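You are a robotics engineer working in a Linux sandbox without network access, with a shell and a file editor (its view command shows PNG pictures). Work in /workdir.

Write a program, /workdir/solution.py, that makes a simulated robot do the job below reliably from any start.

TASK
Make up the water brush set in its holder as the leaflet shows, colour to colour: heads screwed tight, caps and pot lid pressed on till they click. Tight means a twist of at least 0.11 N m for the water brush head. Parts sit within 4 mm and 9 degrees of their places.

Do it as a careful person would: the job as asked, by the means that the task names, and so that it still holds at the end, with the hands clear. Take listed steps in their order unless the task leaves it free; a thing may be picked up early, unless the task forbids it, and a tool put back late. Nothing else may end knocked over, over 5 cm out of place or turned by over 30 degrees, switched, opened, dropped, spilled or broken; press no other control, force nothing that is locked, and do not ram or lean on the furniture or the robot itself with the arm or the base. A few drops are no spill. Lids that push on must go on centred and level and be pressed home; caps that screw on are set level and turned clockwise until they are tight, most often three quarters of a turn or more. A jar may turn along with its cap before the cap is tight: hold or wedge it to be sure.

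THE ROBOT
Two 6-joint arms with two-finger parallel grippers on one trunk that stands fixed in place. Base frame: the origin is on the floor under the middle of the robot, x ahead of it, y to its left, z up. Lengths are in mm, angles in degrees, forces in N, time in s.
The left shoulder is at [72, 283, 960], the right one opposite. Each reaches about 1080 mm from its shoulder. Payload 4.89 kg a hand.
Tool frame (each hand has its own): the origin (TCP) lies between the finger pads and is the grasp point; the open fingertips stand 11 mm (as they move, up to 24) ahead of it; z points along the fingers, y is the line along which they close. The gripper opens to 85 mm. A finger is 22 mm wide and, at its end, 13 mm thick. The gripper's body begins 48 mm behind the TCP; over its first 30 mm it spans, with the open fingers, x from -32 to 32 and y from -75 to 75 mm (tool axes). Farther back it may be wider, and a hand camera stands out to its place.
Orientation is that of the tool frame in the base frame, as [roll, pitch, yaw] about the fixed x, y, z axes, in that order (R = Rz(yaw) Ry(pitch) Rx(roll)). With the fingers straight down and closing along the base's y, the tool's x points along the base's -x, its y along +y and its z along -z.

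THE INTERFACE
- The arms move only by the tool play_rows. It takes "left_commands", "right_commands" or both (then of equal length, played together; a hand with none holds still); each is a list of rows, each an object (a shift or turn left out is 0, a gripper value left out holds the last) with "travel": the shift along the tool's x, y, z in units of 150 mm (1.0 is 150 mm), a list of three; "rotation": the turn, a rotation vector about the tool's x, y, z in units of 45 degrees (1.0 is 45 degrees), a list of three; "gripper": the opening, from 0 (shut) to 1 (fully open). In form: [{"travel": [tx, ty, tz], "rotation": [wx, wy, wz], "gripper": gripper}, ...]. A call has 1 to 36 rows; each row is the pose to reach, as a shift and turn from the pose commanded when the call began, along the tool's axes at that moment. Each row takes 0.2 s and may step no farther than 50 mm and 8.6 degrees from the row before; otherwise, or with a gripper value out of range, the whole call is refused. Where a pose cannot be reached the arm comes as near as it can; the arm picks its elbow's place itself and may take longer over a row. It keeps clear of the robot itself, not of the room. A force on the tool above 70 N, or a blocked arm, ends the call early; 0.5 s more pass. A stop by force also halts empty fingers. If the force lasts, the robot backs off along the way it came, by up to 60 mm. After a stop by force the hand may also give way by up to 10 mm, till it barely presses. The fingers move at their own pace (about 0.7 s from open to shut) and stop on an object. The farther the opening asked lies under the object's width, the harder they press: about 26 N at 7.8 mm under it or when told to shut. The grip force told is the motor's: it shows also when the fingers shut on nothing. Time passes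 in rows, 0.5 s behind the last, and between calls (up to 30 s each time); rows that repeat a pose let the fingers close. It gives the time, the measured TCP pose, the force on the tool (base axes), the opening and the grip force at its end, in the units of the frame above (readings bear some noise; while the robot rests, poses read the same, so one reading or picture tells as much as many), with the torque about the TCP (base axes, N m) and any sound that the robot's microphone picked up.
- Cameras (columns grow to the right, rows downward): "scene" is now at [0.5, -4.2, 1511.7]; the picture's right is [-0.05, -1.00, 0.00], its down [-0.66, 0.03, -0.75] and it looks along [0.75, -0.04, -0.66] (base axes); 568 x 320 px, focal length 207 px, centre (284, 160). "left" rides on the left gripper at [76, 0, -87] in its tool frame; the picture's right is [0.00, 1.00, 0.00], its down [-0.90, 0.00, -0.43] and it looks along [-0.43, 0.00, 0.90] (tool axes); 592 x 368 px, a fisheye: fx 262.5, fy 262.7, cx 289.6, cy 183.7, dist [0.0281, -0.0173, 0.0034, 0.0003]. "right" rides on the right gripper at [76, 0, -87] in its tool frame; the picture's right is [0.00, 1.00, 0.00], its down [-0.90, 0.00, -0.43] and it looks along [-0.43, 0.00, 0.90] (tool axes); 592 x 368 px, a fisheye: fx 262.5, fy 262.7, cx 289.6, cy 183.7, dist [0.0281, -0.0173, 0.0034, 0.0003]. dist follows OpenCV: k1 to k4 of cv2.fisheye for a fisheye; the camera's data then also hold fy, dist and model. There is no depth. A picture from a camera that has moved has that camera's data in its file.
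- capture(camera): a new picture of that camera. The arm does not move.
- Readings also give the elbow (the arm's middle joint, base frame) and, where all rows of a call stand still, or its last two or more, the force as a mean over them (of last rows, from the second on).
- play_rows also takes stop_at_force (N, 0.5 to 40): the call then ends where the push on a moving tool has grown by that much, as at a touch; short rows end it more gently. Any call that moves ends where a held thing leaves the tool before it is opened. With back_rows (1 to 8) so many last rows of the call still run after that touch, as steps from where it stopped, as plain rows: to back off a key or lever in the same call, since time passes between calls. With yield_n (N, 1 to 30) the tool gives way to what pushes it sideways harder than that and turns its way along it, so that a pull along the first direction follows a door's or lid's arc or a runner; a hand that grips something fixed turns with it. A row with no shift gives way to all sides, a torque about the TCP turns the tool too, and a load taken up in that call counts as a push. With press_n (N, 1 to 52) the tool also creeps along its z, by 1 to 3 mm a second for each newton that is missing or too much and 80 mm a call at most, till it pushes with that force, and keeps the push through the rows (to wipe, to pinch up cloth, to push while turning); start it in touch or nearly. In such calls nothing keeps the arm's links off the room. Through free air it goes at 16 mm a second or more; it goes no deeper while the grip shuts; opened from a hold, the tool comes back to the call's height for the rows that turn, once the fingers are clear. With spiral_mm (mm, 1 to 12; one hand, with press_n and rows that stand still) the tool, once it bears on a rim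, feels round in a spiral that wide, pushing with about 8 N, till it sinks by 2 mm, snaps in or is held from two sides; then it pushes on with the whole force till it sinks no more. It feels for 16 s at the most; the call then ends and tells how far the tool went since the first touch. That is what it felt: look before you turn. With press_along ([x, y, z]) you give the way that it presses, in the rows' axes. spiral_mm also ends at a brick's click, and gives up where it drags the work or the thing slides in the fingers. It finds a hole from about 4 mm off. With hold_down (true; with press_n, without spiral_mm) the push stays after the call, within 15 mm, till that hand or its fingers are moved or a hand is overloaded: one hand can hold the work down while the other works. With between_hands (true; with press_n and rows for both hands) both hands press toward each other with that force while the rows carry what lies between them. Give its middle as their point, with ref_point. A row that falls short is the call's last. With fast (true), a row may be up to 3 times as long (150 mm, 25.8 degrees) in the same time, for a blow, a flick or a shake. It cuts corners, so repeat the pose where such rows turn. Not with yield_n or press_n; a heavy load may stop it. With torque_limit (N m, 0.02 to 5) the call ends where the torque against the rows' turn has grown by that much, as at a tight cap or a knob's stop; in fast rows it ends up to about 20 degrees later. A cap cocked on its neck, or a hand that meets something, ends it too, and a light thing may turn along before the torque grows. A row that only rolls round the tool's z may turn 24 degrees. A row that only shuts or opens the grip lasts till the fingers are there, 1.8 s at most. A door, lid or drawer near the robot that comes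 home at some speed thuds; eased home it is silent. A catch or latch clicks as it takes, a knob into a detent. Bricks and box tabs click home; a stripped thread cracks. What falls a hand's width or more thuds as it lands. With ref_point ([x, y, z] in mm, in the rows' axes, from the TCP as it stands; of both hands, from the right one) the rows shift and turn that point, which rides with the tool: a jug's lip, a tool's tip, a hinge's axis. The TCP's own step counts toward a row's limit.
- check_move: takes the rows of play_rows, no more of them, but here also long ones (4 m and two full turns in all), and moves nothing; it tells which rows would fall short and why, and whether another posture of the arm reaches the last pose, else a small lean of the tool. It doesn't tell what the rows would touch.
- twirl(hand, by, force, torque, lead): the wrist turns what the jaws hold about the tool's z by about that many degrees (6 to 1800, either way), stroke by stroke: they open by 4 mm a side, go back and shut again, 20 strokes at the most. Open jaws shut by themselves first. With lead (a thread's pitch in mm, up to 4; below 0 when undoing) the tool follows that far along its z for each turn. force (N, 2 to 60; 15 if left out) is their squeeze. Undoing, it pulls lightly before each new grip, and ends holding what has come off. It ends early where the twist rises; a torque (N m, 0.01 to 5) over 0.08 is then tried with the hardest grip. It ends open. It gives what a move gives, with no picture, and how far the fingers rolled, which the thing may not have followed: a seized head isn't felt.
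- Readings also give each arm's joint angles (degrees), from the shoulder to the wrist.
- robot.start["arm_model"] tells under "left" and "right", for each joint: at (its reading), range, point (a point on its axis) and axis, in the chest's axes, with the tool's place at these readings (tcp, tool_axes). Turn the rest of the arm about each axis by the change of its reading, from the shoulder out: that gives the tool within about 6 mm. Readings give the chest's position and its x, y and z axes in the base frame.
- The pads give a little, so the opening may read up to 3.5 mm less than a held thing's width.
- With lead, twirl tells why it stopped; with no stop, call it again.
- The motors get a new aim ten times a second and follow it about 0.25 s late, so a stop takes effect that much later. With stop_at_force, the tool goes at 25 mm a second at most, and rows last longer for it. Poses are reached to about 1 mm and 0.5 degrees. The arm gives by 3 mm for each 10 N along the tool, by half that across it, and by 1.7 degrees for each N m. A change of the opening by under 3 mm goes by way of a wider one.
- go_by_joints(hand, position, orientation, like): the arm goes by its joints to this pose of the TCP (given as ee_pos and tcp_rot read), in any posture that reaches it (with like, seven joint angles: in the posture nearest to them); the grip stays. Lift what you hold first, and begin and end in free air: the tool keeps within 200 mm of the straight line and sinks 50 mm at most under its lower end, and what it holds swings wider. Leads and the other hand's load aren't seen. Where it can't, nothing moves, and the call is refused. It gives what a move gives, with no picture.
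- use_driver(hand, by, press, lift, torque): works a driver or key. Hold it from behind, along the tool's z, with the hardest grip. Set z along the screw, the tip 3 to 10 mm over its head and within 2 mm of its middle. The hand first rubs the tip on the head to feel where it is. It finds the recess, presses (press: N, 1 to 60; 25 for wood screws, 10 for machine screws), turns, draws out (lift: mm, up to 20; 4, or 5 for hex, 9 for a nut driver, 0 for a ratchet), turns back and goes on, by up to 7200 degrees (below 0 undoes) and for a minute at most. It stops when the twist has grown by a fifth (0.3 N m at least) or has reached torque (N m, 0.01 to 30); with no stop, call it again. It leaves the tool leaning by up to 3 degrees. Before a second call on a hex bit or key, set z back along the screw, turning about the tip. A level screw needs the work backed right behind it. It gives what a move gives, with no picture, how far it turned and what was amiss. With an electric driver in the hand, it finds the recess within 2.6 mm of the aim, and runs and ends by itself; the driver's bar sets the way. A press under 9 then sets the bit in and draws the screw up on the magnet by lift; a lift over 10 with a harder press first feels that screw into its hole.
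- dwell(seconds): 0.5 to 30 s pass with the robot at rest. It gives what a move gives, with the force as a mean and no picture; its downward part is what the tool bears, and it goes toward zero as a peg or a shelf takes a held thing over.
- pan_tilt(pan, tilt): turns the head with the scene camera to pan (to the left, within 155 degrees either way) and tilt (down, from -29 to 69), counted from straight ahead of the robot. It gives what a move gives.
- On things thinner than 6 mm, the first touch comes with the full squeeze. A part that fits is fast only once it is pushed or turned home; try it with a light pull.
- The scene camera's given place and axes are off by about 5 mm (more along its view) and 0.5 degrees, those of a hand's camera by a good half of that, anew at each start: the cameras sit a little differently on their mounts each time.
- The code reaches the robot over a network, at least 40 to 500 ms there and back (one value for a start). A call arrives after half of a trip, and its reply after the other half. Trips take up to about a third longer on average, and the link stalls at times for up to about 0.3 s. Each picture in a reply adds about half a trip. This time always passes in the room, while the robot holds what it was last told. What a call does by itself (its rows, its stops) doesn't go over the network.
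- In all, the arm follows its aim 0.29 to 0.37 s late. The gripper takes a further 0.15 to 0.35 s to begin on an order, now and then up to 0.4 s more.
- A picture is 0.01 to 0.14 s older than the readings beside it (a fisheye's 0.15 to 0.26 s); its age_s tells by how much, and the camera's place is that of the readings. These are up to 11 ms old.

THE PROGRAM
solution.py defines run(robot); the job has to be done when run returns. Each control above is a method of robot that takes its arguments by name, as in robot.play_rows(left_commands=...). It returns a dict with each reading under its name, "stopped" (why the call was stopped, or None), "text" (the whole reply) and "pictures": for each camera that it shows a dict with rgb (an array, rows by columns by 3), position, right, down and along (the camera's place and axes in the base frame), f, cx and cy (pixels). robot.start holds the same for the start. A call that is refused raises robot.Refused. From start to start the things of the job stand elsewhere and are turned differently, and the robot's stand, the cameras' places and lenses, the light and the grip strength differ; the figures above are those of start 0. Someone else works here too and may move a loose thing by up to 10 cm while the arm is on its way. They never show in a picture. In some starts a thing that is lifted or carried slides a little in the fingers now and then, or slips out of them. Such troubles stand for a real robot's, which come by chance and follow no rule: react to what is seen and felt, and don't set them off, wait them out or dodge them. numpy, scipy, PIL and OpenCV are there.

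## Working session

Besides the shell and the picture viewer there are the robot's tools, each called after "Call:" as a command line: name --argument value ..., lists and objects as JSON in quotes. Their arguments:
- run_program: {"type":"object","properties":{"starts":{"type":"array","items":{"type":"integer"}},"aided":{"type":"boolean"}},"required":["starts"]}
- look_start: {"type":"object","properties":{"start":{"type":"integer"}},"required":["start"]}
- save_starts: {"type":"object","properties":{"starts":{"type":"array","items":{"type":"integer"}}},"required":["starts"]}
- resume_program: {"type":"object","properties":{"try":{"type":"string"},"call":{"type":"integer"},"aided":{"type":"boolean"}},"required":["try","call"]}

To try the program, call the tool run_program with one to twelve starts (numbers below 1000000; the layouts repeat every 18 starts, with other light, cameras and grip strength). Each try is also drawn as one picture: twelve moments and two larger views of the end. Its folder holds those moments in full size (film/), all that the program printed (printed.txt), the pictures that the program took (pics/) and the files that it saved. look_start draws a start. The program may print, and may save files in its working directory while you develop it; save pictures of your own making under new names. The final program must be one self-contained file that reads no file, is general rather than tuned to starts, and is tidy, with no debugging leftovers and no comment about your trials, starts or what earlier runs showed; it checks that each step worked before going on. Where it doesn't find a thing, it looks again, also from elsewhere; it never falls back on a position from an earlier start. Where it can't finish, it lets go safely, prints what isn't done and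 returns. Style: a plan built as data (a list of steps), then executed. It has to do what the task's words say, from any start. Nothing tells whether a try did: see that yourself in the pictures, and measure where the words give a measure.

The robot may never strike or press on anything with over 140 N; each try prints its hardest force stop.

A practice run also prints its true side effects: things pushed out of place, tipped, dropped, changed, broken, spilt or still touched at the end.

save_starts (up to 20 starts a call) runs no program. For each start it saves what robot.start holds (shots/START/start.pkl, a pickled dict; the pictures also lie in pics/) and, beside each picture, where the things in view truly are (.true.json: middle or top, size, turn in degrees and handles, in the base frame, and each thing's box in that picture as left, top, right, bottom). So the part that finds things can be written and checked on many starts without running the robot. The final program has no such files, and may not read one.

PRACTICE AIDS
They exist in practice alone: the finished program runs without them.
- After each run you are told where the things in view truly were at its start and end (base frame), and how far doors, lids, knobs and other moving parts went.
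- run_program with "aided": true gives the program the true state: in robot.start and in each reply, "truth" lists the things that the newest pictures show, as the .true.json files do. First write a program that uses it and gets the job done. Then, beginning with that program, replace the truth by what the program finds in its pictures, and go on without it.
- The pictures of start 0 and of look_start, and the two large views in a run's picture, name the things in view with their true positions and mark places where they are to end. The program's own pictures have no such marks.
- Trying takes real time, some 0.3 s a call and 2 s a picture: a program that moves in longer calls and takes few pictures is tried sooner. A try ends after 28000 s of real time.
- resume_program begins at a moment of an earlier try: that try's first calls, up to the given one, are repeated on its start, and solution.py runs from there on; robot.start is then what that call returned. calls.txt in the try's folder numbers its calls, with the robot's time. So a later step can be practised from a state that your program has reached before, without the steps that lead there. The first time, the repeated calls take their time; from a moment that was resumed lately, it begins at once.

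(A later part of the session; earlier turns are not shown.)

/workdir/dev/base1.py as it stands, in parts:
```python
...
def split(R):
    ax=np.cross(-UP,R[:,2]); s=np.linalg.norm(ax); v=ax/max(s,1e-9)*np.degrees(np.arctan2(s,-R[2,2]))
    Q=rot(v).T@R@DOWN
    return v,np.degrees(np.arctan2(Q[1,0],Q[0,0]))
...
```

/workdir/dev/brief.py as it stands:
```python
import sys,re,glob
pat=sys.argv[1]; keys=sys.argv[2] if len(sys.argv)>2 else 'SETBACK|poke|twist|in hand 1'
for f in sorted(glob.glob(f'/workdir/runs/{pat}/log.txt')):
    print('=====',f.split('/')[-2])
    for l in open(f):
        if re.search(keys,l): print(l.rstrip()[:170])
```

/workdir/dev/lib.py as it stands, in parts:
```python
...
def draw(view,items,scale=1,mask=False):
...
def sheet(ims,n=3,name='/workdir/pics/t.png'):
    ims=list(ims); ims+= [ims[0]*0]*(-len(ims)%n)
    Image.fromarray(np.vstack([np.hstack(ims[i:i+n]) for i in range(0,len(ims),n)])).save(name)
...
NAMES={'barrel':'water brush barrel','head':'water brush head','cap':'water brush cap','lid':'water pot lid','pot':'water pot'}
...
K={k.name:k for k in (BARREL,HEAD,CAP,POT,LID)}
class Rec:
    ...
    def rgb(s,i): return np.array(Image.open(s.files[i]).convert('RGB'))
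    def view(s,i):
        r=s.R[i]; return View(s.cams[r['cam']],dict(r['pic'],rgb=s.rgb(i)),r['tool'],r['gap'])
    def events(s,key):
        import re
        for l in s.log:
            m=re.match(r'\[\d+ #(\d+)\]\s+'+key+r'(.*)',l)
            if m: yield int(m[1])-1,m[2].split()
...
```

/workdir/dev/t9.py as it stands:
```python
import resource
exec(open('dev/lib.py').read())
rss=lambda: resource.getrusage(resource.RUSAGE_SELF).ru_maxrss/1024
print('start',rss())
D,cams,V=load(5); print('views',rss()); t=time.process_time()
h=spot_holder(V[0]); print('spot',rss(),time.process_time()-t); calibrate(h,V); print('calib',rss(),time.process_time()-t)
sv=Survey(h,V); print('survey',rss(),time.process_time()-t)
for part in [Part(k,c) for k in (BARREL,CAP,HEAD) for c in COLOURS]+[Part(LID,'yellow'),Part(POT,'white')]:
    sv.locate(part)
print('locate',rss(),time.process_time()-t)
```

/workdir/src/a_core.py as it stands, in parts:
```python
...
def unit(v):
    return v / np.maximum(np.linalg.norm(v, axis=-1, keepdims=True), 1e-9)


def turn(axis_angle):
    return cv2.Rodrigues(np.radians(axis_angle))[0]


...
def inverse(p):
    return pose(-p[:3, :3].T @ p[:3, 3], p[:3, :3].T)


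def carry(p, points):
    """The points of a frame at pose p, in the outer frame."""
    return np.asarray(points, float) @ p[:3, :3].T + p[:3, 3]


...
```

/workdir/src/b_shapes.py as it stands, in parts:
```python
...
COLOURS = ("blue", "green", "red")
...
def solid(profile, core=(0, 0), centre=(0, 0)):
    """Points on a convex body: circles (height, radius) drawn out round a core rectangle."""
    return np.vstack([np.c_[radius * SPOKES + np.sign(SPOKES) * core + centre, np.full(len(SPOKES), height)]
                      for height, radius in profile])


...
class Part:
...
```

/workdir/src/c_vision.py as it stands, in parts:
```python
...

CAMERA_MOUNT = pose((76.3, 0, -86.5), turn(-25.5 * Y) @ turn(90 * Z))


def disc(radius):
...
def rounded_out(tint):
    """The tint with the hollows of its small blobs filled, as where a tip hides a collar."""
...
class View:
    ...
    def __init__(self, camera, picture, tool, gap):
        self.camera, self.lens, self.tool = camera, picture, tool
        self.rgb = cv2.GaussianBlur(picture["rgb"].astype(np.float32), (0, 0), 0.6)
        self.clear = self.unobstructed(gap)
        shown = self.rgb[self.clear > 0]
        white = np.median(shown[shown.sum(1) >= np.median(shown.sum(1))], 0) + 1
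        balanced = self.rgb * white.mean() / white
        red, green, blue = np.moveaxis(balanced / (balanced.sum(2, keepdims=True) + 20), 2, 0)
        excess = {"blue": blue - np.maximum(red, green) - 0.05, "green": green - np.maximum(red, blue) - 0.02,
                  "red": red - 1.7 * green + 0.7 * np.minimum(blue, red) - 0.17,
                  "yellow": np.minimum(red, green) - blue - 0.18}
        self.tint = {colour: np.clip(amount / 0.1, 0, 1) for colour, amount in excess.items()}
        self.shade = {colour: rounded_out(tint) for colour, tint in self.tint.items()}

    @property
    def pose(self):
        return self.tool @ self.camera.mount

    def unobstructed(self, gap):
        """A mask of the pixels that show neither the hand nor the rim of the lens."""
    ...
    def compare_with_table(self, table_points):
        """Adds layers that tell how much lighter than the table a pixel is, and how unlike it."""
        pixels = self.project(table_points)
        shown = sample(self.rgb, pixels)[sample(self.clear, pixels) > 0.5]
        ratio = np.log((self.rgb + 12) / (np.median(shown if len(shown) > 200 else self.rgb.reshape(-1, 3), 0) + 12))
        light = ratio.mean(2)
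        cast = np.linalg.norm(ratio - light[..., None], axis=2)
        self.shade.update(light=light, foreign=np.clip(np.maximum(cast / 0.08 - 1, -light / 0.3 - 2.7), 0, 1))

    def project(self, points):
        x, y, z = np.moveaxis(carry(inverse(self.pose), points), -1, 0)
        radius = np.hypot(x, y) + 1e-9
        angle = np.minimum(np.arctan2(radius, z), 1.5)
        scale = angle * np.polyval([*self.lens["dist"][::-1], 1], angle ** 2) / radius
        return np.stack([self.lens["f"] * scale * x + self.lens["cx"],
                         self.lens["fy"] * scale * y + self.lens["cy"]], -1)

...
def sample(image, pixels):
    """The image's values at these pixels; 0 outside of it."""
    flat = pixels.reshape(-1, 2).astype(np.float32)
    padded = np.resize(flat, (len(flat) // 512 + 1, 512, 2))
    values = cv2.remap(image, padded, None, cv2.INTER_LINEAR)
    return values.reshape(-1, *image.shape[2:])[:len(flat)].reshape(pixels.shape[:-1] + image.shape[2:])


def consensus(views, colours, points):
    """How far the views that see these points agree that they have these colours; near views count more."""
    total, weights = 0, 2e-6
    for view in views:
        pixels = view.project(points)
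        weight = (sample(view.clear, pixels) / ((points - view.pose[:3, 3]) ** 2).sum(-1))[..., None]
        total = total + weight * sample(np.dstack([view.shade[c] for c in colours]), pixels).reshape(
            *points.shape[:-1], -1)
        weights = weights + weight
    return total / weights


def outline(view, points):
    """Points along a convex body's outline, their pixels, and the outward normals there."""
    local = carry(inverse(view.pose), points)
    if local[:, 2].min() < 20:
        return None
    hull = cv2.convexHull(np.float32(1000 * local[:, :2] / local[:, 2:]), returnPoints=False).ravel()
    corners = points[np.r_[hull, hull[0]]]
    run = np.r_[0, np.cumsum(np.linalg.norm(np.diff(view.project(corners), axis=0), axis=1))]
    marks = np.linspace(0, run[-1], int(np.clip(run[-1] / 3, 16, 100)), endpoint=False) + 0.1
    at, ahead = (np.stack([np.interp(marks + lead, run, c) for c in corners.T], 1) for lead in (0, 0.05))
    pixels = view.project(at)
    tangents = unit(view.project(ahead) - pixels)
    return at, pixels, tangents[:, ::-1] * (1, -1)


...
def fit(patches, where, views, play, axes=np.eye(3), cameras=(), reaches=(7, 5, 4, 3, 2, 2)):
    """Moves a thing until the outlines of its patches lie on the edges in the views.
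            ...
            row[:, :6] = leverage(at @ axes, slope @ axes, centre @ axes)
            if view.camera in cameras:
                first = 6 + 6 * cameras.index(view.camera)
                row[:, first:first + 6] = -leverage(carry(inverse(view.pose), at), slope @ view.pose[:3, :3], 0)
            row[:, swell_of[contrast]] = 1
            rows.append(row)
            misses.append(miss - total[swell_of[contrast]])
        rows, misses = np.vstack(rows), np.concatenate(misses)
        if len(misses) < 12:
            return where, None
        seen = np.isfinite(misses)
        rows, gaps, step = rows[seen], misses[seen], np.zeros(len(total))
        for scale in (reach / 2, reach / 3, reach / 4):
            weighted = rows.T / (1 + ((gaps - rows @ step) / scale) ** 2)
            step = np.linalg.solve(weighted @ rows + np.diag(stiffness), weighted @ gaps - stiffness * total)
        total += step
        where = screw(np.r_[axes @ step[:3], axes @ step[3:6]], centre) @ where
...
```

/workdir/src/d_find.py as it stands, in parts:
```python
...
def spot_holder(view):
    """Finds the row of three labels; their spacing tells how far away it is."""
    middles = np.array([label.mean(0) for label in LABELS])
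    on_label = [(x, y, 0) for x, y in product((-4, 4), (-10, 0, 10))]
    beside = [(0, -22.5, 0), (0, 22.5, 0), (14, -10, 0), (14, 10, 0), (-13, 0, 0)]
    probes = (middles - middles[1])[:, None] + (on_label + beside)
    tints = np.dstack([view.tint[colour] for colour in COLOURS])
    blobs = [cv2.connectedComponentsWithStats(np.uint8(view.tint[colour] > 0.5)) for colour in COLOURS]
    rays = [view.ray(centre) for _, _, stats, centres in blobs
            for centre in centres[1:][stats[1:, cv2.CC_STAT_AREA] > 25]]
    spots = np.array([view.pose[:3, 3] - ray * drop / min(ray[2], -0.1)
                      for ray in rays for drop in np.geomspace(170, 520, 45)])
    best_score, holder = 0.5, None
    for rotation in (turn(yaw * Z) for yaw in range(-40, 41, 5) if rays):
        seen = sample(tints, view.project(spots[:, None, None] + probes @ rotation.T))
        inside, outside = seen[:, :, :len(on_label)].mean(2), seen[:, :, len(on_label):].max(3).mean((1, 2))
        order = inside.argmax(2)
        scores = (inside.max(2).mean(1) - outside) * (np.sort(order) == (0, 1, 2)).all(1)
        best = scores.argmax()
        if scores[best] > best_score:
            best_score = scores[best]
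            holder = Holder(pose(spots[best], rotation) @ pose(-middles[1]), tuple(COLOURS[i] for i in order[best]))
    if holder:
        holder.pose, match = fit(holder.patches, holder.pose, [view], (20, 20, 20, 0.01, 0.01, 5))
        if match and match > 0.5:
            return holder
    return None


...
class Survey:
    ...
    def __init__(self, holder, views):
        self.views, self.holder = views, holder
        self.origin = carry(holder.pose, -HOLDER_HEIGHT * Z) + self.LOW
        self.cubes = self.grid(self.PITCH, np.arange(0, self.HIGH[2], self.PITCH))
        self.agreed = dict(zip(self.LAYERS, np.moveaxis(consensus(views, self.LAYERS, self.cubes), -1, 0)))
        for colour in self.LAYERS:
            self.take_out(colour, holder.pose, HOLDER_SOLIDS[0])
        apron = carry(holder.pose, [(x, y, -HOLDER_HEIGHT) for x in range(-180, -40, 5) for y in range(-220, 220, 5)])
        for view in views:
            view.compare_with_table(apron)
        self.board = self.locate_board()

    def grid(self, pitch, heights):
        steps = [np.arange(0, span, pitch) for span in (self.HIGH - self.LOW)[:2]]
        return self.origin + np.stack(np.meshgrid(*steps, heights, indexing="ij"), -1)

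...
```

```bash
cd /workdir; python dev/brief.py '01[56]_*' '.' | awk '/=====/{print} /fetch yellow lid/{p=1} /DONE yellow/{p=0} p&&/poke|press|rubs|let go/{print}' | cut -c1-130 | awk '/=====/{n=0} {n++; if (n<9 || /let go/) print}'; sed -n 26,36p runs/016_start4/calls.txt; cat > /tmp/a.py <<'E'
exec(open('dev/lib.py').read())
r=Rec('016_start4')
for i in (11,12,13,14,15,16,17,18,19):
    print(i,r.R[i]['time'],[(t['name'][-6:],t['centre'],t['yaw']) for t in r.R[i]['truth'] if 'barrel' in t['name']])
sheet([r.rgb(i)[::-1,::-1] for i in (12,22,23,24)],2)
E
python /tmp/a.py
```

```text
===== 015_start0
[1252 #87]    poke [0. 0.] foot [-0.   0.3  1.5] True []
[1253 #87]    press [-0.   0.3  1.4] [-0.7, -0.6, 1.8] []
[1254 #87]    press [0.1 0.3 1.2] [-0.5, -0.6, 5.5] []
[1255 #87]    press [0.2 0.3 1.1] [-0.6, 0.1, 7.9] []
[1256 #87]    press [0.4 0.3 1. ] [-1.6, -0.7, 10.6] []
[1257 #87]    press [0.  0.  0.1] [-2.2, -2.2, 11.9] ['snap']
[1258 #87]    press [0.1 0.2 0.1] [-3.4, -3.2, 14.1] ['snap']
[1262 #88] let go yellow lid <off [-0.3  0.8  1.3] tilt 0/0 z [796.0, 807.0]> <off [-0.7  0.2  0.9] tilt 0/0 z [796.0, 807.0]> sea
===== 015_start9
[1679 #100]    poke [0. 0.] foot [-0.3 -0.3  1.8] True []
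[1680 #100]    press [-0.3 -0.3  1.8] [-0.7, 0.0, 2.2] []
[1682 #100]    press [-0.5 -0.3  1.6] [0.4, 0.3, 5.5] []
[1683 #100]    press [-0.2 -0.2  1.5] [0.2, 0.2, 6.9] []
[1685 #100]    press [ 0.3 -0.1  1.3] [-0.7, 0.0, 9.3] []
[1686 #100]    press [ 0.2 -0.2  0.4] [0.9, -1.1, 10.7] ['snap']
[1688 #100]    press [0.4 0.  0.3] [0.0, -0.4, 13.1] ['snap']
[1692 #101] let go yellow lid <off [-0.2  0.1  1. ] tilt 0/0 z [796.0, 807.0]> <off [-0.3  0.3  0. ] tilt 0/0 z [796.0, 807.0]> se
===== 016_start1
===== 016_start10
[1348 #64]    poke [0. 0.] foot [-0.2  0.4  5.6] True []
[1356 #64]    poke [0.9 0. ] foot [ 1.2 -0.5  5.6] True []
[1365 #64]    poke [0.5 0.8] foot [0.3 1.3 5.5] True []
[1374 #64]    poke [-0.4  0.8] foot [ 0.6 -0.4  5.3] True []
[1382 #64]    poke [-0.9  0. ] foot [-0.1 -0.8  5.3] True []
[1391 #64]    poke [-0.5 -0.8] foot [-0.2  0.1  5.3] True []
[1399 #64]    poke [ 0.5 -0.8] foot [ 1.2 -1.1 11.6] True []
[1721 #91] let go yellow lid <off [-0.6  0.2  0.5] tilt 0/0 z [796.0, 807.0]> <off [-0.3  0.2  0.1] tilt 0/0 z [796.0, 807.0]> sea
===== 016_start11
[1693 #76]    poke [0. 0.] foot [ 0.3 -0.5  7.7] True []
[1704 #76]    poke [0.9 0. ] foot [1.4 0.5 7.7] True []
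[1717 #76]    poke [0.5 0.8] foot [0.5 0.9 7.9] True []
[1723 #76]    poke [-0.4  0.8] foot [1.2 0.5 8.1] True []
[1734 #76]    poke [-0.9  0. ] foot [-0.6  0.1  1.8] True []
[1736 #76]    press [-0.4  0.1  1.5] [0.5, -0.8, 2.5] []
[1738 #76]    press [-0.3  0.2  1.3] [0.1, -0.1, 5.5] []
[1751 #77] let go yellow lid <off [-0.8  0.5  1. ] tilt 0/0 z [796.0, 807.0]> <off [-0.5 -0.   0.5] tilt 0/0 z [796.0, 807.0]> sea
===== 016_start12
===== 016_start13
[1317 #78]    poke [0. 0.] foot [-0.1 -0.6  1.5] True []
[1318 #78]    press [-0.6 -0.6  1.4] [0.5, 0.2, 2.6] []
[1319 #78]    press [-0.4 -0.5  1.3] [-0.5, 0.1, 4.3] []
[1321 #78]    press [ 0.  -0.4  1.2] [-0.6, -0.1, 8.7] []
[1322 #78]    press [0.3 0.2 1.2] [0.5, -1.2, 9.9] []
[1323 #78]    press [-0.   0.2  0.2] [-0.9, -1.1, 11.5] ['snap']
[1324 #78]    press [0.2 0.4 0.2] [-2.4, -1.1, 13.0] ['snap']
[1328 #79] let go yellow lid <off [-0.8 -0.9  0.5] tilt 0/0 z [796.0, 807.0]> <off [-0.8 -0.5  0.5] tilt 1/0 z [796.0, 807.0]> sea
===== 016_start16
[1746 #76]    poke [0. 0.] foot [-0.3 -1.   7.9] True []
[1758 #76]    poke [0.9 0. ] foot [0.5 0.4 7.9] True []
[1770 #76]    poke [0.5 0.8] foot [-0.2  0.4  7.9] True []
[1781 #76]    poke [-0.4  0.8] foot [-0.2  1.2  8. ] True []
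[1794 #76]    poke [-0.9  0. ] foot [-1.   0.1  1.6] True []
[1796 #76]    press [-0.9  0.1  1.4] [-0.1, -0.3, 2.9] []
[1798 #76]    press [-0.8  0.2  1.3] [-1.2, 0.4, 5.6] []
[1812 #77] let go yellow lid <off [-0.9 -0.2  1.1] tilt 0/0 z [796.0, 807.0]> <off [-0.6  0.2  0.6] tilt 0/0 z [796.0, 807.0]> sea
===== 016_start17
[1240 #66]    poke [0. 0.] foot [0.2 0.1 8.5] True []
[1245 #66]    poke [0.9 0. ] foot [ 1.  -1.8  8.1] True []
[1252 #66]    poke [0.5 0.8] foot [0.1 0.6 8.4] True []
[1259 #66]    poke [-0.4  0.8] foot [0.3 0.4 8. ] True []
[1267 #66]    poke [-0.9  0. ] foot [-0.  -0.5  2. ] True []
[1268 #66]    press [-0.4 -0.1  1.6] [0.7, -0.1, 4.3] []
[1270 #66]    press [-0.1 -0.2  1.3] [-1.1, -0.7, 7.4] []
[1277 #67] let go yellow lid <off [ 1.1 -0.1  1.5] tilt 0/0 z [796.0, 807.0]> <off [-0.1 -0.   0.2] tilt 0/0 z [796.0, 807.0]> sea
===== 016_start2
===== 016_start3
[1662 #64]    poke [0. 0.] foot [0.8 0.1 1.7] True []
[1664 #64]    press [0.8 0.1 1.6] [0.1, 0.6, 2.0] []
[1666 #64]    press [0.8 0.4 1.4] [-0.5, -1.1, 6.7] []
[1668 #64]    press [1.2 0.3 1.4] [-3.2, -1.0, 7.6] []
[1670 #64]    press [1.3 0.2 1.2] [-1.6, -0.6, 11.2] []
[1672 #64]    press [ 0.9 -0.4  0.2] [-5.0, -0.8, 11.9] ['snap']
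[1674 #64]    press [ 1.  -0.5  0.2] [-1.7, -1.4, 15.2] ['snap']
[1679 #65] let go yellow lid <off [0.1 1.1 1.1] tilt 0/0 z [796.0, 807.0]> <off [-0.7  0.3  0.7] tilt 0/0 z [796.0, 807.0]> seat <
===== 016_start4
[2717 #146]    poke [0. 0.] foot [-0.1  1.1  8. ] True []
[2728 #146]    poke [0.9 0. ] foot [ 1.3 -0.2  8.1] True []
[2732 #146]    poke [0.5 0.8] foot [ 0.3 -0.2  7.7] True []
[2743 #146]    poke [-0.4  0.8] foot [-0.6  0.8  8. ] True []
[2749 #146]    poke [-0.9  0. ] foot [-0.9 -0.1  7.9] True []
[2760 #146]    poke [-0.5 -0.8] foot [-1.2 -0.3  1.3] True []
[2762 #146]    press [-0.4 -0.5  1.3] [-0.8, 0.5, 2.0] []
[2777 #147] let go yellow lid <off [-1.2  0.3  0.3] tilt 0/0 z [796.0, 807.0]> <off [-0.5  0.1  0.2] tilt 0/0 z [796.0, 807.0]> se
===== 016_start5
===== 016_start7
[1674 #78]    poke [0. 0.] foot [-0.4  0.3  7.8] True []
[1685 #78]    poke [0.9 0. ] foot [ 0.9 -0.4  8. ] True []
[1696 #78]    poke [0.5 0.8] foot [0.2 0.6 7.5] True []
[1700 #78]    poke [-0.4  0.8] foot [-0.7  1.4  7.9] True []
[1711 #78]    poke [-0.9  0. ] foot [-0.6  0.2  7.8] True []
[1715 #78]    poke [-0.5 -0.8] foot [-0.4 -0.7  1.5] True []
[1717 #78]    press [-0.4 -0.5  1.3] [0.1, -0.2, 3.3] []
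[1734 #79] let go yellow lid <off [-1.  -0.5  0.6] tilt 0/0 z [796.0, 807.0]> <off [-0.5 -0.   0.1] tilt 0/0 z [796.0, 807.0]> sea
26 62.7 s play_rows
27 62.7 s capture
28 66.3 s play_rows
29 67.3 s capture
30 72.7 s play_rows
31 75.4 s play_rows
32 78.3 s play_rows
33 84.9 s play_rows
34 90.2 s play_rows
35 91.2 s capture
36 97.7 s play_rows
11 62.7 [('barrel', [852.0, 185.0, 746.0], -85.0), ('barrel', [834.0, 87.0, 746.0], -59.0), ('barrel', [742.0, 178.0, 746.0], -70.0)]
12 66.3 [('barrel', [852.0, 185.0, 746.0], -85.0), ('barrel', [834.0, 87.0, 746.0], -59.0), ('barrel', [742.0, 178.0, 746.0], -70.0)]
13 90.2 [('barrel', [852.0, 185.0, 746.0], -85.0), ('barrel', [889.0, 124.0, 746.0], -61.0), ('barrel', [742.0, 178.0, 746.0], -70.0)]
14 97.7 [('barrel', [852.0, 185.0, 746.0], -85.0), ('barrel', [889.0, 124.0, 746.0], -61.0), ('barrel', [742.0, 178.0, 746.0], -70.0)]
15 107.5 [('barrel', [852.0, 185.0, 746.0], -85.0), ('barrel', [889.0, 124.0, 746.0], -61.0), ('barrel', [742.0, 178.0, 746.0], -70.0)]
16 114.7 [('barrel', [852.0, 185.0, 746.0], -85.0), ('barrel', [889.0, 124.0, 746.0], -61.0), ('barrel', [742.0, 178.0, 746.0], -70.0)]
17 121.8 [('barrel', [852.0, 185.0, 746.0], -85.0), ('barrel', [889.0, 124.0, 746.0], -61.0), ('barrel', [742.0, 178.0, 746.0], -70.0)]
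18 132.6 [('barrel', [852.0, 185.0, 746.0], -85.0), ('barrel', [889.0, 124.0, 746.0], -61.0), ('barrel', [742.0, 178.0, 746.0], -70.0)]
19 139.1 [('barrel', [852.0, 185.0, 746.0], -85.0), ('barrel', [889.0, 124.0, 746.0], -61.0), ('barrel', [742.0, 178.0, 746.0], -70.0)]
```

View /workdir/pics/t.png

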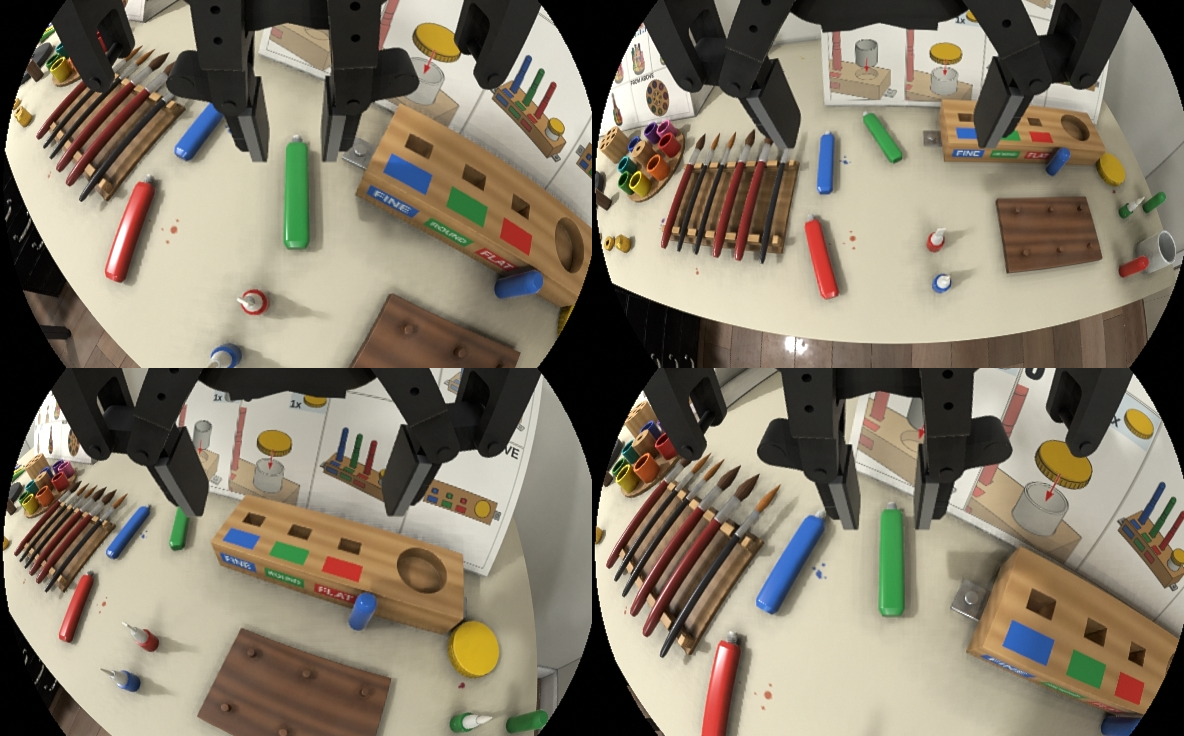

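```bash
cd /workdir; cat > /tmp/a.py <<'E'
exec(open('dev/lib.py').read())
r=Rec('016_start4'); ims=[]
for i in (41,42,96,127):
    v=r.view(i); k,c,h=r.R[i]['load']; p=Part(K[k],c,v.tool@h); ims.append(draw(v,[carry(p.pose,b) for b,_ in p.patches],2,True)[:,300:900])
r=Rec('016_start13')
for i in (46,61,69,77):
    v=r.view(i); k,c,h=r.R[i]['load']; p=Part(K[k],c,v.tool@h); ims.append(draw(v,[carry(p.pose,b) for b,_ in p.patches],2,True)[:,300:900])
sheet([cv2.resize(i,None,fx=.7,fy=.7,interpolation=cv2.INTER_AREA) for i in ims],4)
E
python /tmp/a.py
```

```text
(no output)
```

View /workdir/pics/t.png

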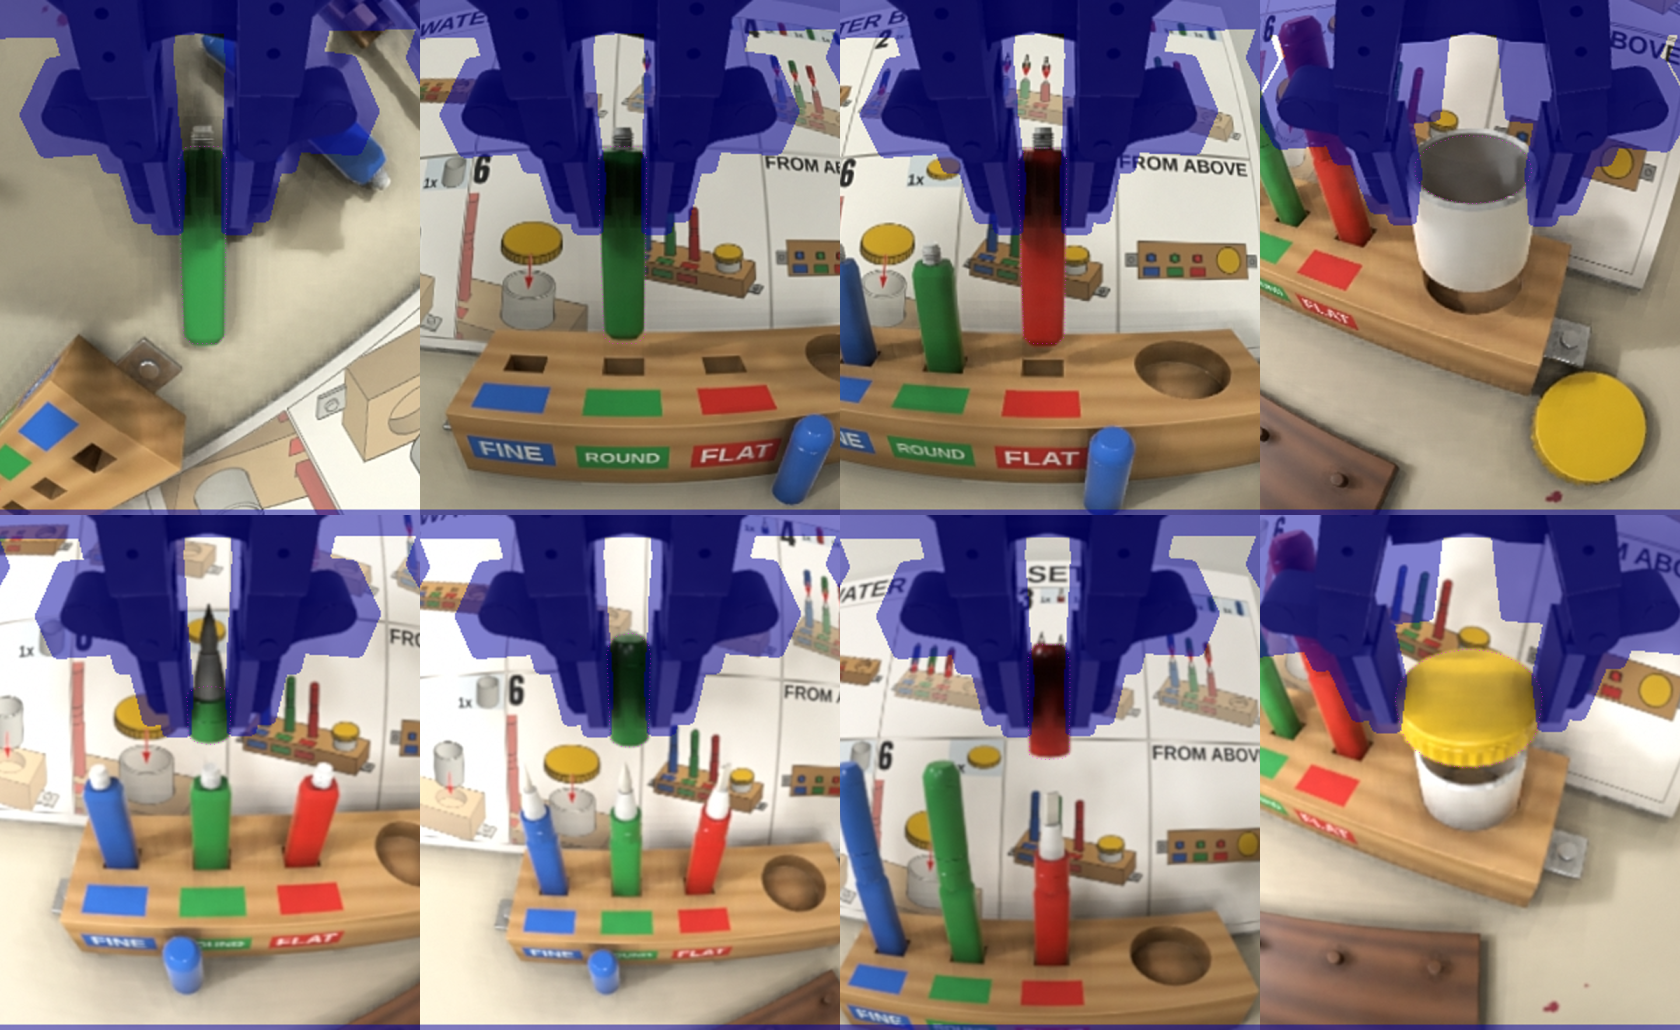

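```bash
cd /workdir; sed -i 's/if len(misses) < 12:/if len(misses) < 6:/' src/c_vision.py; cat > dev/t10.py <<'E'
exec(open('dev/lib.py').read())
import collections
runs=[f.split('/')[-2] for f in sorted(glob.glob('runs/016_*/records.pkl'))]
out=collections.defaultdict(list)
for run in runs:
    r=Rec(run); last=None
    for i,w in r.events('in hand'):
        v=r.view(i); k,c,h=r.R[i]['load']; kind=K[k]; p=Part(kind,c,v.tool@h)
        where,m=fit(p.patches,p.pose,[v],(2,0.3,2,0.01,3,0.01),axes=v.tool[:3,:3],reaches=(14,9,6,4,3,2,2))
        if w[0]=='0': last=(inverse(v.tool)@where,m); continue
        d=carry(where,kind.length/2*Z)-carry(p.pose,kind.length/2*Z)
        w2=where@inverse(last[0])@h
        d2=carry(w2,kind.length/2*Z)-carry(p.pose,kind.length/2*Z)
        T=[t for t in r.R[i]['truth'] if t['name']==NAMES[k]]
        t=min(T,key=lambda t:np.linalg.norm(carry(p.pose,kind.length/2*Z)-t['centre']))
        e=t['centre']-carry(p.pose,kind.length/2*Z)
        f=unit(v.tool[:3,2]*(1,1,0)); tl=lambda P: np.degrees(np.arcsin(P[:3,2]@f))
        out[k].append((run[4:],i,e@f,e[2],t['tilt'],d@f,d[2],tl(where),d2@f,d2[2],tl(w2),m or -1,last[1] or -1))
for k,rows in out.items():
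    A=np.array([x[2:] for x in rows]); print(k,len(rows),'true f,z,tilt | abs f,z,tilt | diff f,z,tilt | match')
    print('  median',np.median(A,0),'\n  mad   ',1.5*np.median(np.abs(A-np.median(A,0)),0))
    for x,a in zip(rows,A):
        if np.abs(a[[0,1]]).max()>1.4 or a[2]>2 or np.abs(a[[3,4,6,7]]-np.median(A,0)[[3,4,6,7]]).max()>1.2 or a[9]<.4: print('  ',x[:2],a)
E
python dev/t10.py
```

```text
barrel 30 true f,z,tilt | abs f,z,tilt | diff f,z,tilt | match
  median [-0.1  -0.07  0.    0.91 -0.45  1.01  0.03  0.18  0.32  0.84  0.83] 
  mad    [0.54 0.46 0.   0.34 0.42 0.81 0.29 0.3  0.87 0.04 0.04]
   ('start11', 34) [ 1.4   0.46  0.    1.69  0.15 -0.1   0.65 -0.17 -0.26  0.84  0.78]
   ('start16', 34) [ 0.63  0.2   0.    0.98 -0.08  0.84 -0.55  1.41  1.77  0.82  0.81]
   ('start17', 16) [-0.1  -2.44  0.    0.49 -1.97  0.89 -0.4  -1.89 -0.57  0.81  0.74]
   ('start3', 28) [ 0.25 -2.14  0.    1.42 -2.44  1.65  1.04 -1.67  2.73  0.86  0.8 ]
   ('start4', 42) [ 1.74 -0.36  4.    3.36 -1.38 -2.57  2.31 -0.44 -3.32  0.85  0.87]
   ('start4', 96) [-1.62  0.85  0.   -0.72 -0.44  0.35 -1.13  0.2  -1.56  0.85  0.85]
head 24 true f,z,tilt | abs f,z,tilt | diff f,z,tilt | match
  median [-0.22  0.18  0.    0.07  0.13 -0.05 -0.01  0.01 -0.05  0.57  0.57] 
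  mad    [0.39 0.61 0.   0.17 0.2  0.25 0.05 0.07 0.21 0.04 0.04]
   ('start10', 42) [ 0.09 -0.51  1.    0.19  0.19 -0.2   2.13  4.17 -0.8   0.62  0.17]
   ('start17', 34) [ 0.03 -0.34  3.   -0.12 -0.45 -0.   -0.   -0.06  0.14  0.14  0.39]
cap 24 true f,z,tilt | abs f,z,tilt | diff f,z,tilt | match
  median [-0.33  0.11  0.    0.21 -0.11 -0.3   0.33 -0.25 -0.78  0.9   0.91] 
  mad    [0.57 0.46 0.   0.37 0.33 0.51 0.33 0.19 0.46 0.06 0.06]
   ('start10', 51) [-2.02  0.21  0.   -0.83  0.23  1.25 -0.18  0.25  0.15  0.96  0.92]
   ('start4', 123) [ 1.54  0.97  1.    1.28  0.54 -1.18  1.09  0.72 -1.04  0.83  0.91]
pot 9 true f,z,tilt | abs f,z,tilt | diff f,z,tilt | match
  median [ 0.13  0.01  0.    0.73 -0.88  0.9   0.13 -0.21 -0.3   0.89  0.86] 
  mad    [0.27 0.43 0.   0.26 0.23 0.41 0.21 0.2  0.35 0.01 0.02]
   ('start4', 127) [-4.28  4.26  2.   -0.51  1.25 -1.89 -1.03  1.68 -2.98  0.96  0.78]
   ('start4', 141) [ 0.49  0.18  0.    0.81 -0.95  1.17  0.94 -2.34  2.65  0.89  0.84]
lid 9 true f,z,tilt | abs f,z,tilt | diff f,z,tilt | match
  median [ 0.02  0.11  0.   -0.85  0.99 -0.07 -0.04 -0.07 -0.65  0.9   0.95] 
  mad    [0.49 0.45 0.   0.11 0.21 0.35 0.12 0.08 0.43 0.01 0.01]
```

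```bash
cd /workdir; for k in head cap barrel pot; do echo == $k; python dev/brief.py '01[56]_*' '.' | awk -v k=$k '/fetch [a-z]+ /{p=($0 ~ k)} p&&/poke|rubs/{s=$0; sub(/.*\[/,"",s); if(match($0,/(foot|rubs at) \[[^]]*\]/)){t=substr($0,RSTART,RLENGTH); sub(/\]/,"",t); n=split(t,a,/[ \[]+/); printf "%s%s ", ($0~/rubs/?"r":""), a[n]}}'; echo; done; cat > dev/t10.py <<'E'
exec(open('dev/lib.py').read())
import collections
runs=[f.split('/')[-2] for f in sorted(glob.glob(f'runs/{sys.argv[1]}_*/records.pkl'))]
out=collections.defaultdict(list)
for run in runs:
    r=Rec(run)
    for i,w in r.events('in hand 1'):
        v=r.view(i); k,c,h=r.R[i]['load']; kind=K[k]; p=Part(kind,c,v.tool@h)
        where,m=fit(p.patches,p.pose,[v],(2,0.3,2,0.01,3,0.01),axes=v.tool[:3,:3],reaches=(14,9,6,4,3,2,2))
        ends=[0*Z,kind.body_length*Z]
        d=(v.project(carry(where,ends))-v.project(carry(p.pose,ends)))[:,1]
        T=[t for t in r.R[i]['truth'] if t['name']==NAMES[k]]
        t=min(T,key=lambda t:np.linalg.norm(carry(p.pose,kind.length/2*Z)-t['centre']))
        e=t['centre']-carry(p.pose,kind.length/2*Z); f=unit(v.tool[:3,2]*(1,1,0))
        out[k].append((run[4:],i,e@f,e[2],t['tilt'],*d,m or -1))
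for k,rows in out.items():
    A=np.array([x[2:] for x in rows]); print(k,len(rows),'true f,z,tilt | px foot, top | match')
    print('  median',np.median(A,0),'mad',1.5*np.median(np.abs(A-np.median(A,0)),0))
    for x,a in zip(rows,A):
        if np.abs(a[[0,1]]).max()>1.4 or a[2]>2 or np.abs(a[3:5]).max()>2.3 or a[5]<.4: print('  ',x[:2],a)
E
python dev/t10.py 016; python dev/brief.py '016_*' 'twist' | awk '/=====/{printf "\n%s ",$2;next} {printf "%s ", $4; if ($0 ~ /crack|snap|thud/) printf "(%s) ", $NF}'
```

```text
== head
 4.5 4.5 3.1 4.1 4.1 4.2  4.2 4.2 4.2 4.2 4.1 4.3 4.4 3.9 4.4 4.5 4.9 4.1 4.3 3.9 4.1  4.1  4.3 4.3 4.1 4.1 
== cap
1.5 1.5 1.2 0.9 0.8 1.4 1.3 1.1 1.6 1.6 1.2 1.4 1.2 1.3 0.8 1.2 1.2 1.4 1.1 1.1 1.4 1.1  1.2 1.2 0.3 1.2 1.3 1.5 0.8 
== barrel
3.1 25.7 25.1 0.9 0.4 0.6 0.8 0.3 12.5 24.3 0.3 0.2 25.1 26.8 0.7 0.6 25.5 0.6  -0.1 23.9 0.2 -0.2 r16.3 0.1 r18.2 0.5 0.4 0.5 0.5  r4.9 1.9 0.4 0.4 r 0.9 0.3 2.3 r21.5 0.6 28.4 28.4 28.3 28.4 28.2 28.4 28.2 28.6 28.4 28.1 28.2 28.1 28.1 28.1 28.2 28.5 r3.2 0.5 r20.7 0.4 0.3 24.3 0.2 26.4 0.1 0.1 0.2 0.1 
== pot
-0.1 9.8 0.1  1.4 -0.1 0.3 0.5 0.3 0.2 10.6 10.7 10.9 10.8 10.9 10.8  r6.7  0.3 0.5 
barrel 30 true f,z,tilt | px foot, top | match
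  median [-0.1  -0.07  0.   -0.63 -0.86  0.84] mad [0.54 0.46 0.   0.93 0.85 0.04]
   ('start11', 34) [1.4  0.46 0.   1.65 0.37 0.84]
   ('start17', 16) [-0.1  -2.44  0.   -2.74 -3.59  0.81]
   ('start3', 28) [ 0.25 -2.14  0.   -3.07 -4.57  0.86]
   ('start4', 42) [ 1.74 -0.36  4.    2.7  -2.64  0.85]
   ('start4', 96) [-1.62  0.85  0.   -1.42 -0.91  0.85]
head 24 true f,z,tilt | px foot, top | match
  median [-0.22  0.18  0.    0.32  0.32  0.57] mad [0.39 0.61 0.   0.5  0.5  0.04]
   ('start17', 34) [ 0.03 -0.34  3.   -0.83 -0.85  0.14]
cap 24 true f,z,tilt | px foot, top | match
  median [-0.33  0.11  0.    0.17  0.03  0.9 ] mad [0.57 0.46 0.   0.58 0.77 0.06]
   ('start10', 51) [-2.02  0.21  0.   -0.94  0.18  0.96]
   ('start4', 123) [1.54 0.97 1.   2.45 1.58 0.83]
pot 9 true f,z,tilt | px foot, top | match
  median [ 0.13  0.01  0.   -0.53 -0.28  0.89] mad [0.27 0.43 0.   0.7  0.52 0.01]
   ('start10', 59) [ 0.46 -0.7   0.   -2.37 -2.12  0.92]
   ('start4', 127) [-4.28  4.26  2.    1.61  0.8   0.96]
lid 9 true f,z,tilt | px foot, top | match
  median [0.02 0.11 0.   0.38 0.59 0.9 ] mad [0.49 0.45 0.   0.28 0.46 0.01]

016_start1 
016_start10 0.087 0.145 0.146 0.087 0.128 0.124 0.125 0.154 0.048 0.117 0.121 0.150 
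016_start11 0.070 0.138 0.159 0.064 0.126 0.141 0.119 0.129 0.133 0.121 0.175 0.125 0.177 
016_start12 
016_start13 0.080 0.143 0.144 0.170 0.068 0.116 0.132 0.125 0.119 0.157 0.113 0.184 
016_start16 0.067 0.138 0.125 0.124 0.125 0.155 0.081 0.115 0.120 0.142 0.138 0.096 0.194 
016_start17 0.082 0.149 0.064 0.137 0.120 0.116 0.123 0.138 0.167 0.061 0.148 
016_start2 
016_start3 0.072 0.144 0.127 0.115 0.102 0.083 0.058 0.087 0.079 0.079 0.115 0.119 0.127 0.169 0.078 0.122 0.141 0.128 0.086 0.153 
016_start4 0.061 0.116 0.110 0.137 0.143 0.058 0.103 0.110 0.130 0.134 0.142 0.029 0.097 0.153 
016_start5 
016_start7 0.070 0.176 0.078 0.128 0.131 0.127 0.148 0.034 0.145 
```

```bash
cd /workdir; grep -E 'twist|stroke|gripped .* head' runs/016_start3/log.txt | cut -c1-100;  grep -E 'twist|stroke' runs/016_start11/log.txt | cut -c1-100; ls runs/016_start3; cat runs/016_start3/printed.txt | head
```

```text
[376 #31] gripped green head right 15.9 30.7
[402 #34] stroke right 65 -25
[447 #34] gripped green head right 15.9 30.7
[631 #34]    twist 0.072 at 44 turned 1101 []
[644 #34]    twist 0.144 at 41 turned 1104 []
[657 #34]    twist 0.127 at 40 turned 1105 []
[670 #34]    twist 0.115 at 38 turned 1107 []
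[682 #34]    twist 0.102 at 37 turned 1108 []
[696 #34]    twist 0.083 at 35 turned 1110 []
[708 #34]    twist 0.058 at 32 turned 1113 []
[721 #34]    twist 0.087 at 29 turned 1116 []
[734 #34]    twist 0.079 at 27 turned 1118 []
[747 #34]    twist 0.079 at 24 turned 1121 []
[760 #34]    twist 0.115 at 22 turned 1123 []
[773 #34]    twist 0.119 at 20 turned 1125 []
[785 #34]    twist 0.127 at 19 turned 1126 []
[798 #34]    twist 0.169 at 17 turned 1128 []
[818 #36] gripped blue head right 15.7 30.3
[844 #39] stroke left -15 -105
[869 #39] gripped blue head left 15.3 30.6
[1059 #39]    twist 0.078 at -43 turned 1108 []
[1073 #39]    twist 0.122 at -45 turned 1110 []
[1087 #39]    twist 0.141 at -47 turned 1112 []
[1100 #39]    twist 0.128 at -48 turned 1113 []
[1126 #41] gripped red head left 15.7 30.6
[1156 #44] stroke right 105 15
[1176 #44] gripped red head right 15.4 31.3
[1367 #44]    twist 0.086 at 63 turned 1122 []
[1380 #44]    twist 0.153 at 61 turned 1124 []
[562 #46] stroke left 25 -65
[761 #46]    twist 0.070 at 4 turned 1101 []
[774 #46]    twist 0.138 at 1 turned 1104 []
[786 #46]    twist 0.159 at 0 turned 1105 []
[835 #51] stroke left -15 -105
[1039 #51]    twist 0.064 at -36 turned 1101 []
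[1052 #51]    twist 0.126 at -39 turned 1104 []
[1066 #51]    twist 0.141 at -40 turned 1105 []
[1079 #51]    twist 0.119 at -42 turned 1107 []
[1092 #51]    twist 0.129 at -43 turned 1108 []
[1105 #51]    twist 0.133 at -45 turned 1110 []
[1118 #51]    twist 0.121 at -46 turned 1111 []
[1132 #51]    twist 0.175 at -48 turned 1113 []
[1188 #56] stroke right 105 15
[1399 #56]    twist 0.125 at 74 turned 1111 []
[1412 #56]    twist 0.177 at 73 turned 1112 []
calls.txt
film
film.png
log.txt
pics
printed.txt
records.pkl
solution.py
The water brush set is made up.
```

```bash
cd /workdir; cp -r src /tmp/src_016; python - <<'E'
import re
def sub(f,a,b,n=1):
    s=open(f).read(); assert s.count(a)>=1,(f,a); open(f,'w').write(s.replace(a,b) if n==0 else s.replace(a,b,n))
v='src/c_vision.py'
sub(v,'''        self.clear = self.unobstructed(gap)
        shown = self.rgb[self.clear > 0]
''','''        self.clear = self.unobstructed(gap)
        self.shade = {colour: np.float16(rounded_out(tint)) for colour, tint in self.tints().items()}

    @property
    def pose(self):
        return self.tool @ self.camera.mount

    def tints(self):
        """For each colour of the set, how clearly each pixel has it, from 0 to 1."""
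        shown = self.rgb[self.clear > 0]
''')
sub(v,'''        self.tint = {colour: np.clip(amount / 0.1, 0, 1) for colour, amount in excess.items()}
        self.shade = {colour: rounded_out(tint) for colour, tint in self.tint.items()}

    @property
    def pose(self):
        return self.tool @ self.camera.mount
''','''        return {colour: np.clip(amount / 0.1, 0, 1) for colour, amount in excess.items()}
''')
sub(v,'''        self.shade.update(light=light, foreign=np.clip(np.maximum(cast / 0.08 - 1, -light / 0.3 - 2.7), 0, 1))
''','''        foreign = np.clip(np.maximum(cast / 0.08 - 1, -light / 0.3 - 2.7), 0, 1)
        self.shade.update(light=np.float16(light), foreign=np.float16(foreign))
''')
s=open(v).read()
a=s.index('    total, weights = 0, 2e-6'); b=s.index('def outline')
s=s[:a]+'''    flat = points.reshape(-1, 3)
    total, weights = np.zeros((len(flat), len(colours)), np.float32), np.full((len(flat), 1), 2e-6, np.float32)
    for view in views:
        layers = np.dstack([view.shade[colour] for colour in colours]).astype(np.float32)
        for batch in (slice(first, first + BATCH) for first in range(0, len(flat), BATCH)):
            pixels = view.project(flat[batch])
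            weight = (sample(view.clear, pixels) / ((flat[batch] - view.pose[:3, 3]) ** 2).sum(1))[:, None]
            total[batch] += weight * sample(layers, pixels)
            weights[batch] += weight
    total /= weights
    return total.reshape(*points.shape[:-1], -1)


'''+s[b:]
s=s.replace('''turn(90 * Z))
''','''turn(90 * Z))
BATCH = 30000
''',1)
open(v,'w').write(s)
d='src/d_find.py'
sub(d,'''    tints = np.dstack([view.tint[colour] for colour in COLOURS])
    blobs = [cv2.connectedComponentsWithStats(np.uint8(view.tint[colour] > 0.5)) for colour in COLOURS]
''','''    tints = np.dstack([view.tints()[colour] for colour in COLOURS])
    blobs = [cv2.connectedComponentsWithStats(np.uint8(tint > 0.5)) for tint in cv2.split(tints)]
''')
sub(d,'''        return self.origin + np.stack(np.meshgrid(*steps, heights, indexing="ij"), -1)''',
'''        return np.float32(self.origin) + np.stack(np.meshgrid(*map(np.float32, (*steps, heights)), indexing="ij"), -1)''')
sub(d,'''        self.agreed = dict(zip(self.LAYERS, np.moveaxis(consensus(views, self.LAYERS, self.cubes), -1, 0)))
''','''        self.agreed = dict(zip(self.LAYERS, np.moveaxis(consensus(views, self.LAYERS, self.cubes), -1, 0)))
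''')
E
python dev/t9.py
cat > /tmp/a.py <<'E'
exec(open('dev/lib.py').read())
import collections
runs=[f.split('/')[-2] for f in sorted(glob.glob('runs/016_*/records.pkl'))]
cand={'pot':[[(solid([(42,r)]),'dark')] for r in (19.5,19.3,19.1)],
 'lid':[[(solid([(0, r), (10, r), (11, r-1)]),'yellow')] for r in (25.3,25.5,25.7)]}
out=collections.defaultdict(list)
for run in runs:
    r=Rec(run)
    for i,w in r.events('in hand'):
        k,c,h=r.R[i]['load']
        if k not in cand: continue
        v=r.view(i); P=v.tool@h; f=unit(v.tool[:3,2]*(1,1,0))
        for j,pa in enumerate(cand[k]):
            where,m=fit(pa,P,[v],(2,0.3,2,0.01,1,0.01),axes=v.tool[:3,:3],reaches=(14,9,6,4,3,2,2))
            d=carry(where,K[k].length*Z)-carry(P,K[k].length*Z); out[k,j].append((d@f,d[2],m))
    for i,w in r.events('let go'):
        if w[1] not in cand: continue
        k=w[1]; v=r.view(i); T=[t for t in r.R[i]['truth'] if t['name']==NAMES[k]][0]; P=pose(np.array(T['centre'])-K[k].length/2*Z); f=unit(v.tool[:3,2]*(1,1,0))
        for j,pa in enumerate(cand[k]):
            where,m=fit(pa,P,[v],(0.7,0.7,3,0.7,0.7,0.01))
            d=carry(where,K[k].length*Z)-carry(P,K[k].length*Z); out[k,'seat',j].append((d@f,d[2],m))
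for k,r in out.items(): print(k,len(r),np.median(r,0),np.std(r,0))
E
python /tmp/a.py
```

```text
start 83.71484375
views 171.68359375
spot 175.21875 0.40624668499999994
calib 175.21875 1.825984704
survey 211.89453125 5.311770834000001
locate 214.4375 15.48339391
('pot', 0) 18 [ 1.23 -1.04  0.88] [0.97 0.98 0.06]
('pot', 1) 18 [ 0.66 -0.68  0.88] [0.95 0.97 0.05]
('pot', 2) 18 [ 0.14 -0.34  0.88] [0.93 0.96 0.05]
('lid', 0) 18 [-0.73  0.95  0.92] [0.17 0.21 0.03]
('lid', 1) 18 [-0.17  0.47  0.92] [0.18 0.22 0.03]
('lid', 2) 18 [ 0.4  -0.03  0.92] [0.19 0.23 0.03]
('pot', 'seat', 0) 8 [ 0.73 -1.42  0.86] [0.2  0.26 0.03]
('pot', 'seat', 1) 8 [ 0.41 -1.1   0.89] [0.18 0.22 0.03]
('pot', 'seat', 2) 8 [ 0.06 -0.76  0.91] [0.18 0.2  0.04]
('lid', 'seat', 0) 8 [-0.35  0.27  0.87] [0.17 0.23 0.01]
('lid', 'seat', 1) 8 [ 0.11 -0.19  0.87] [0.17 0.22 0.01]
('lid', 'seat', 2) 8 [ 0.59 -0.67  0.88] [0.16 0.19 0.01]
```

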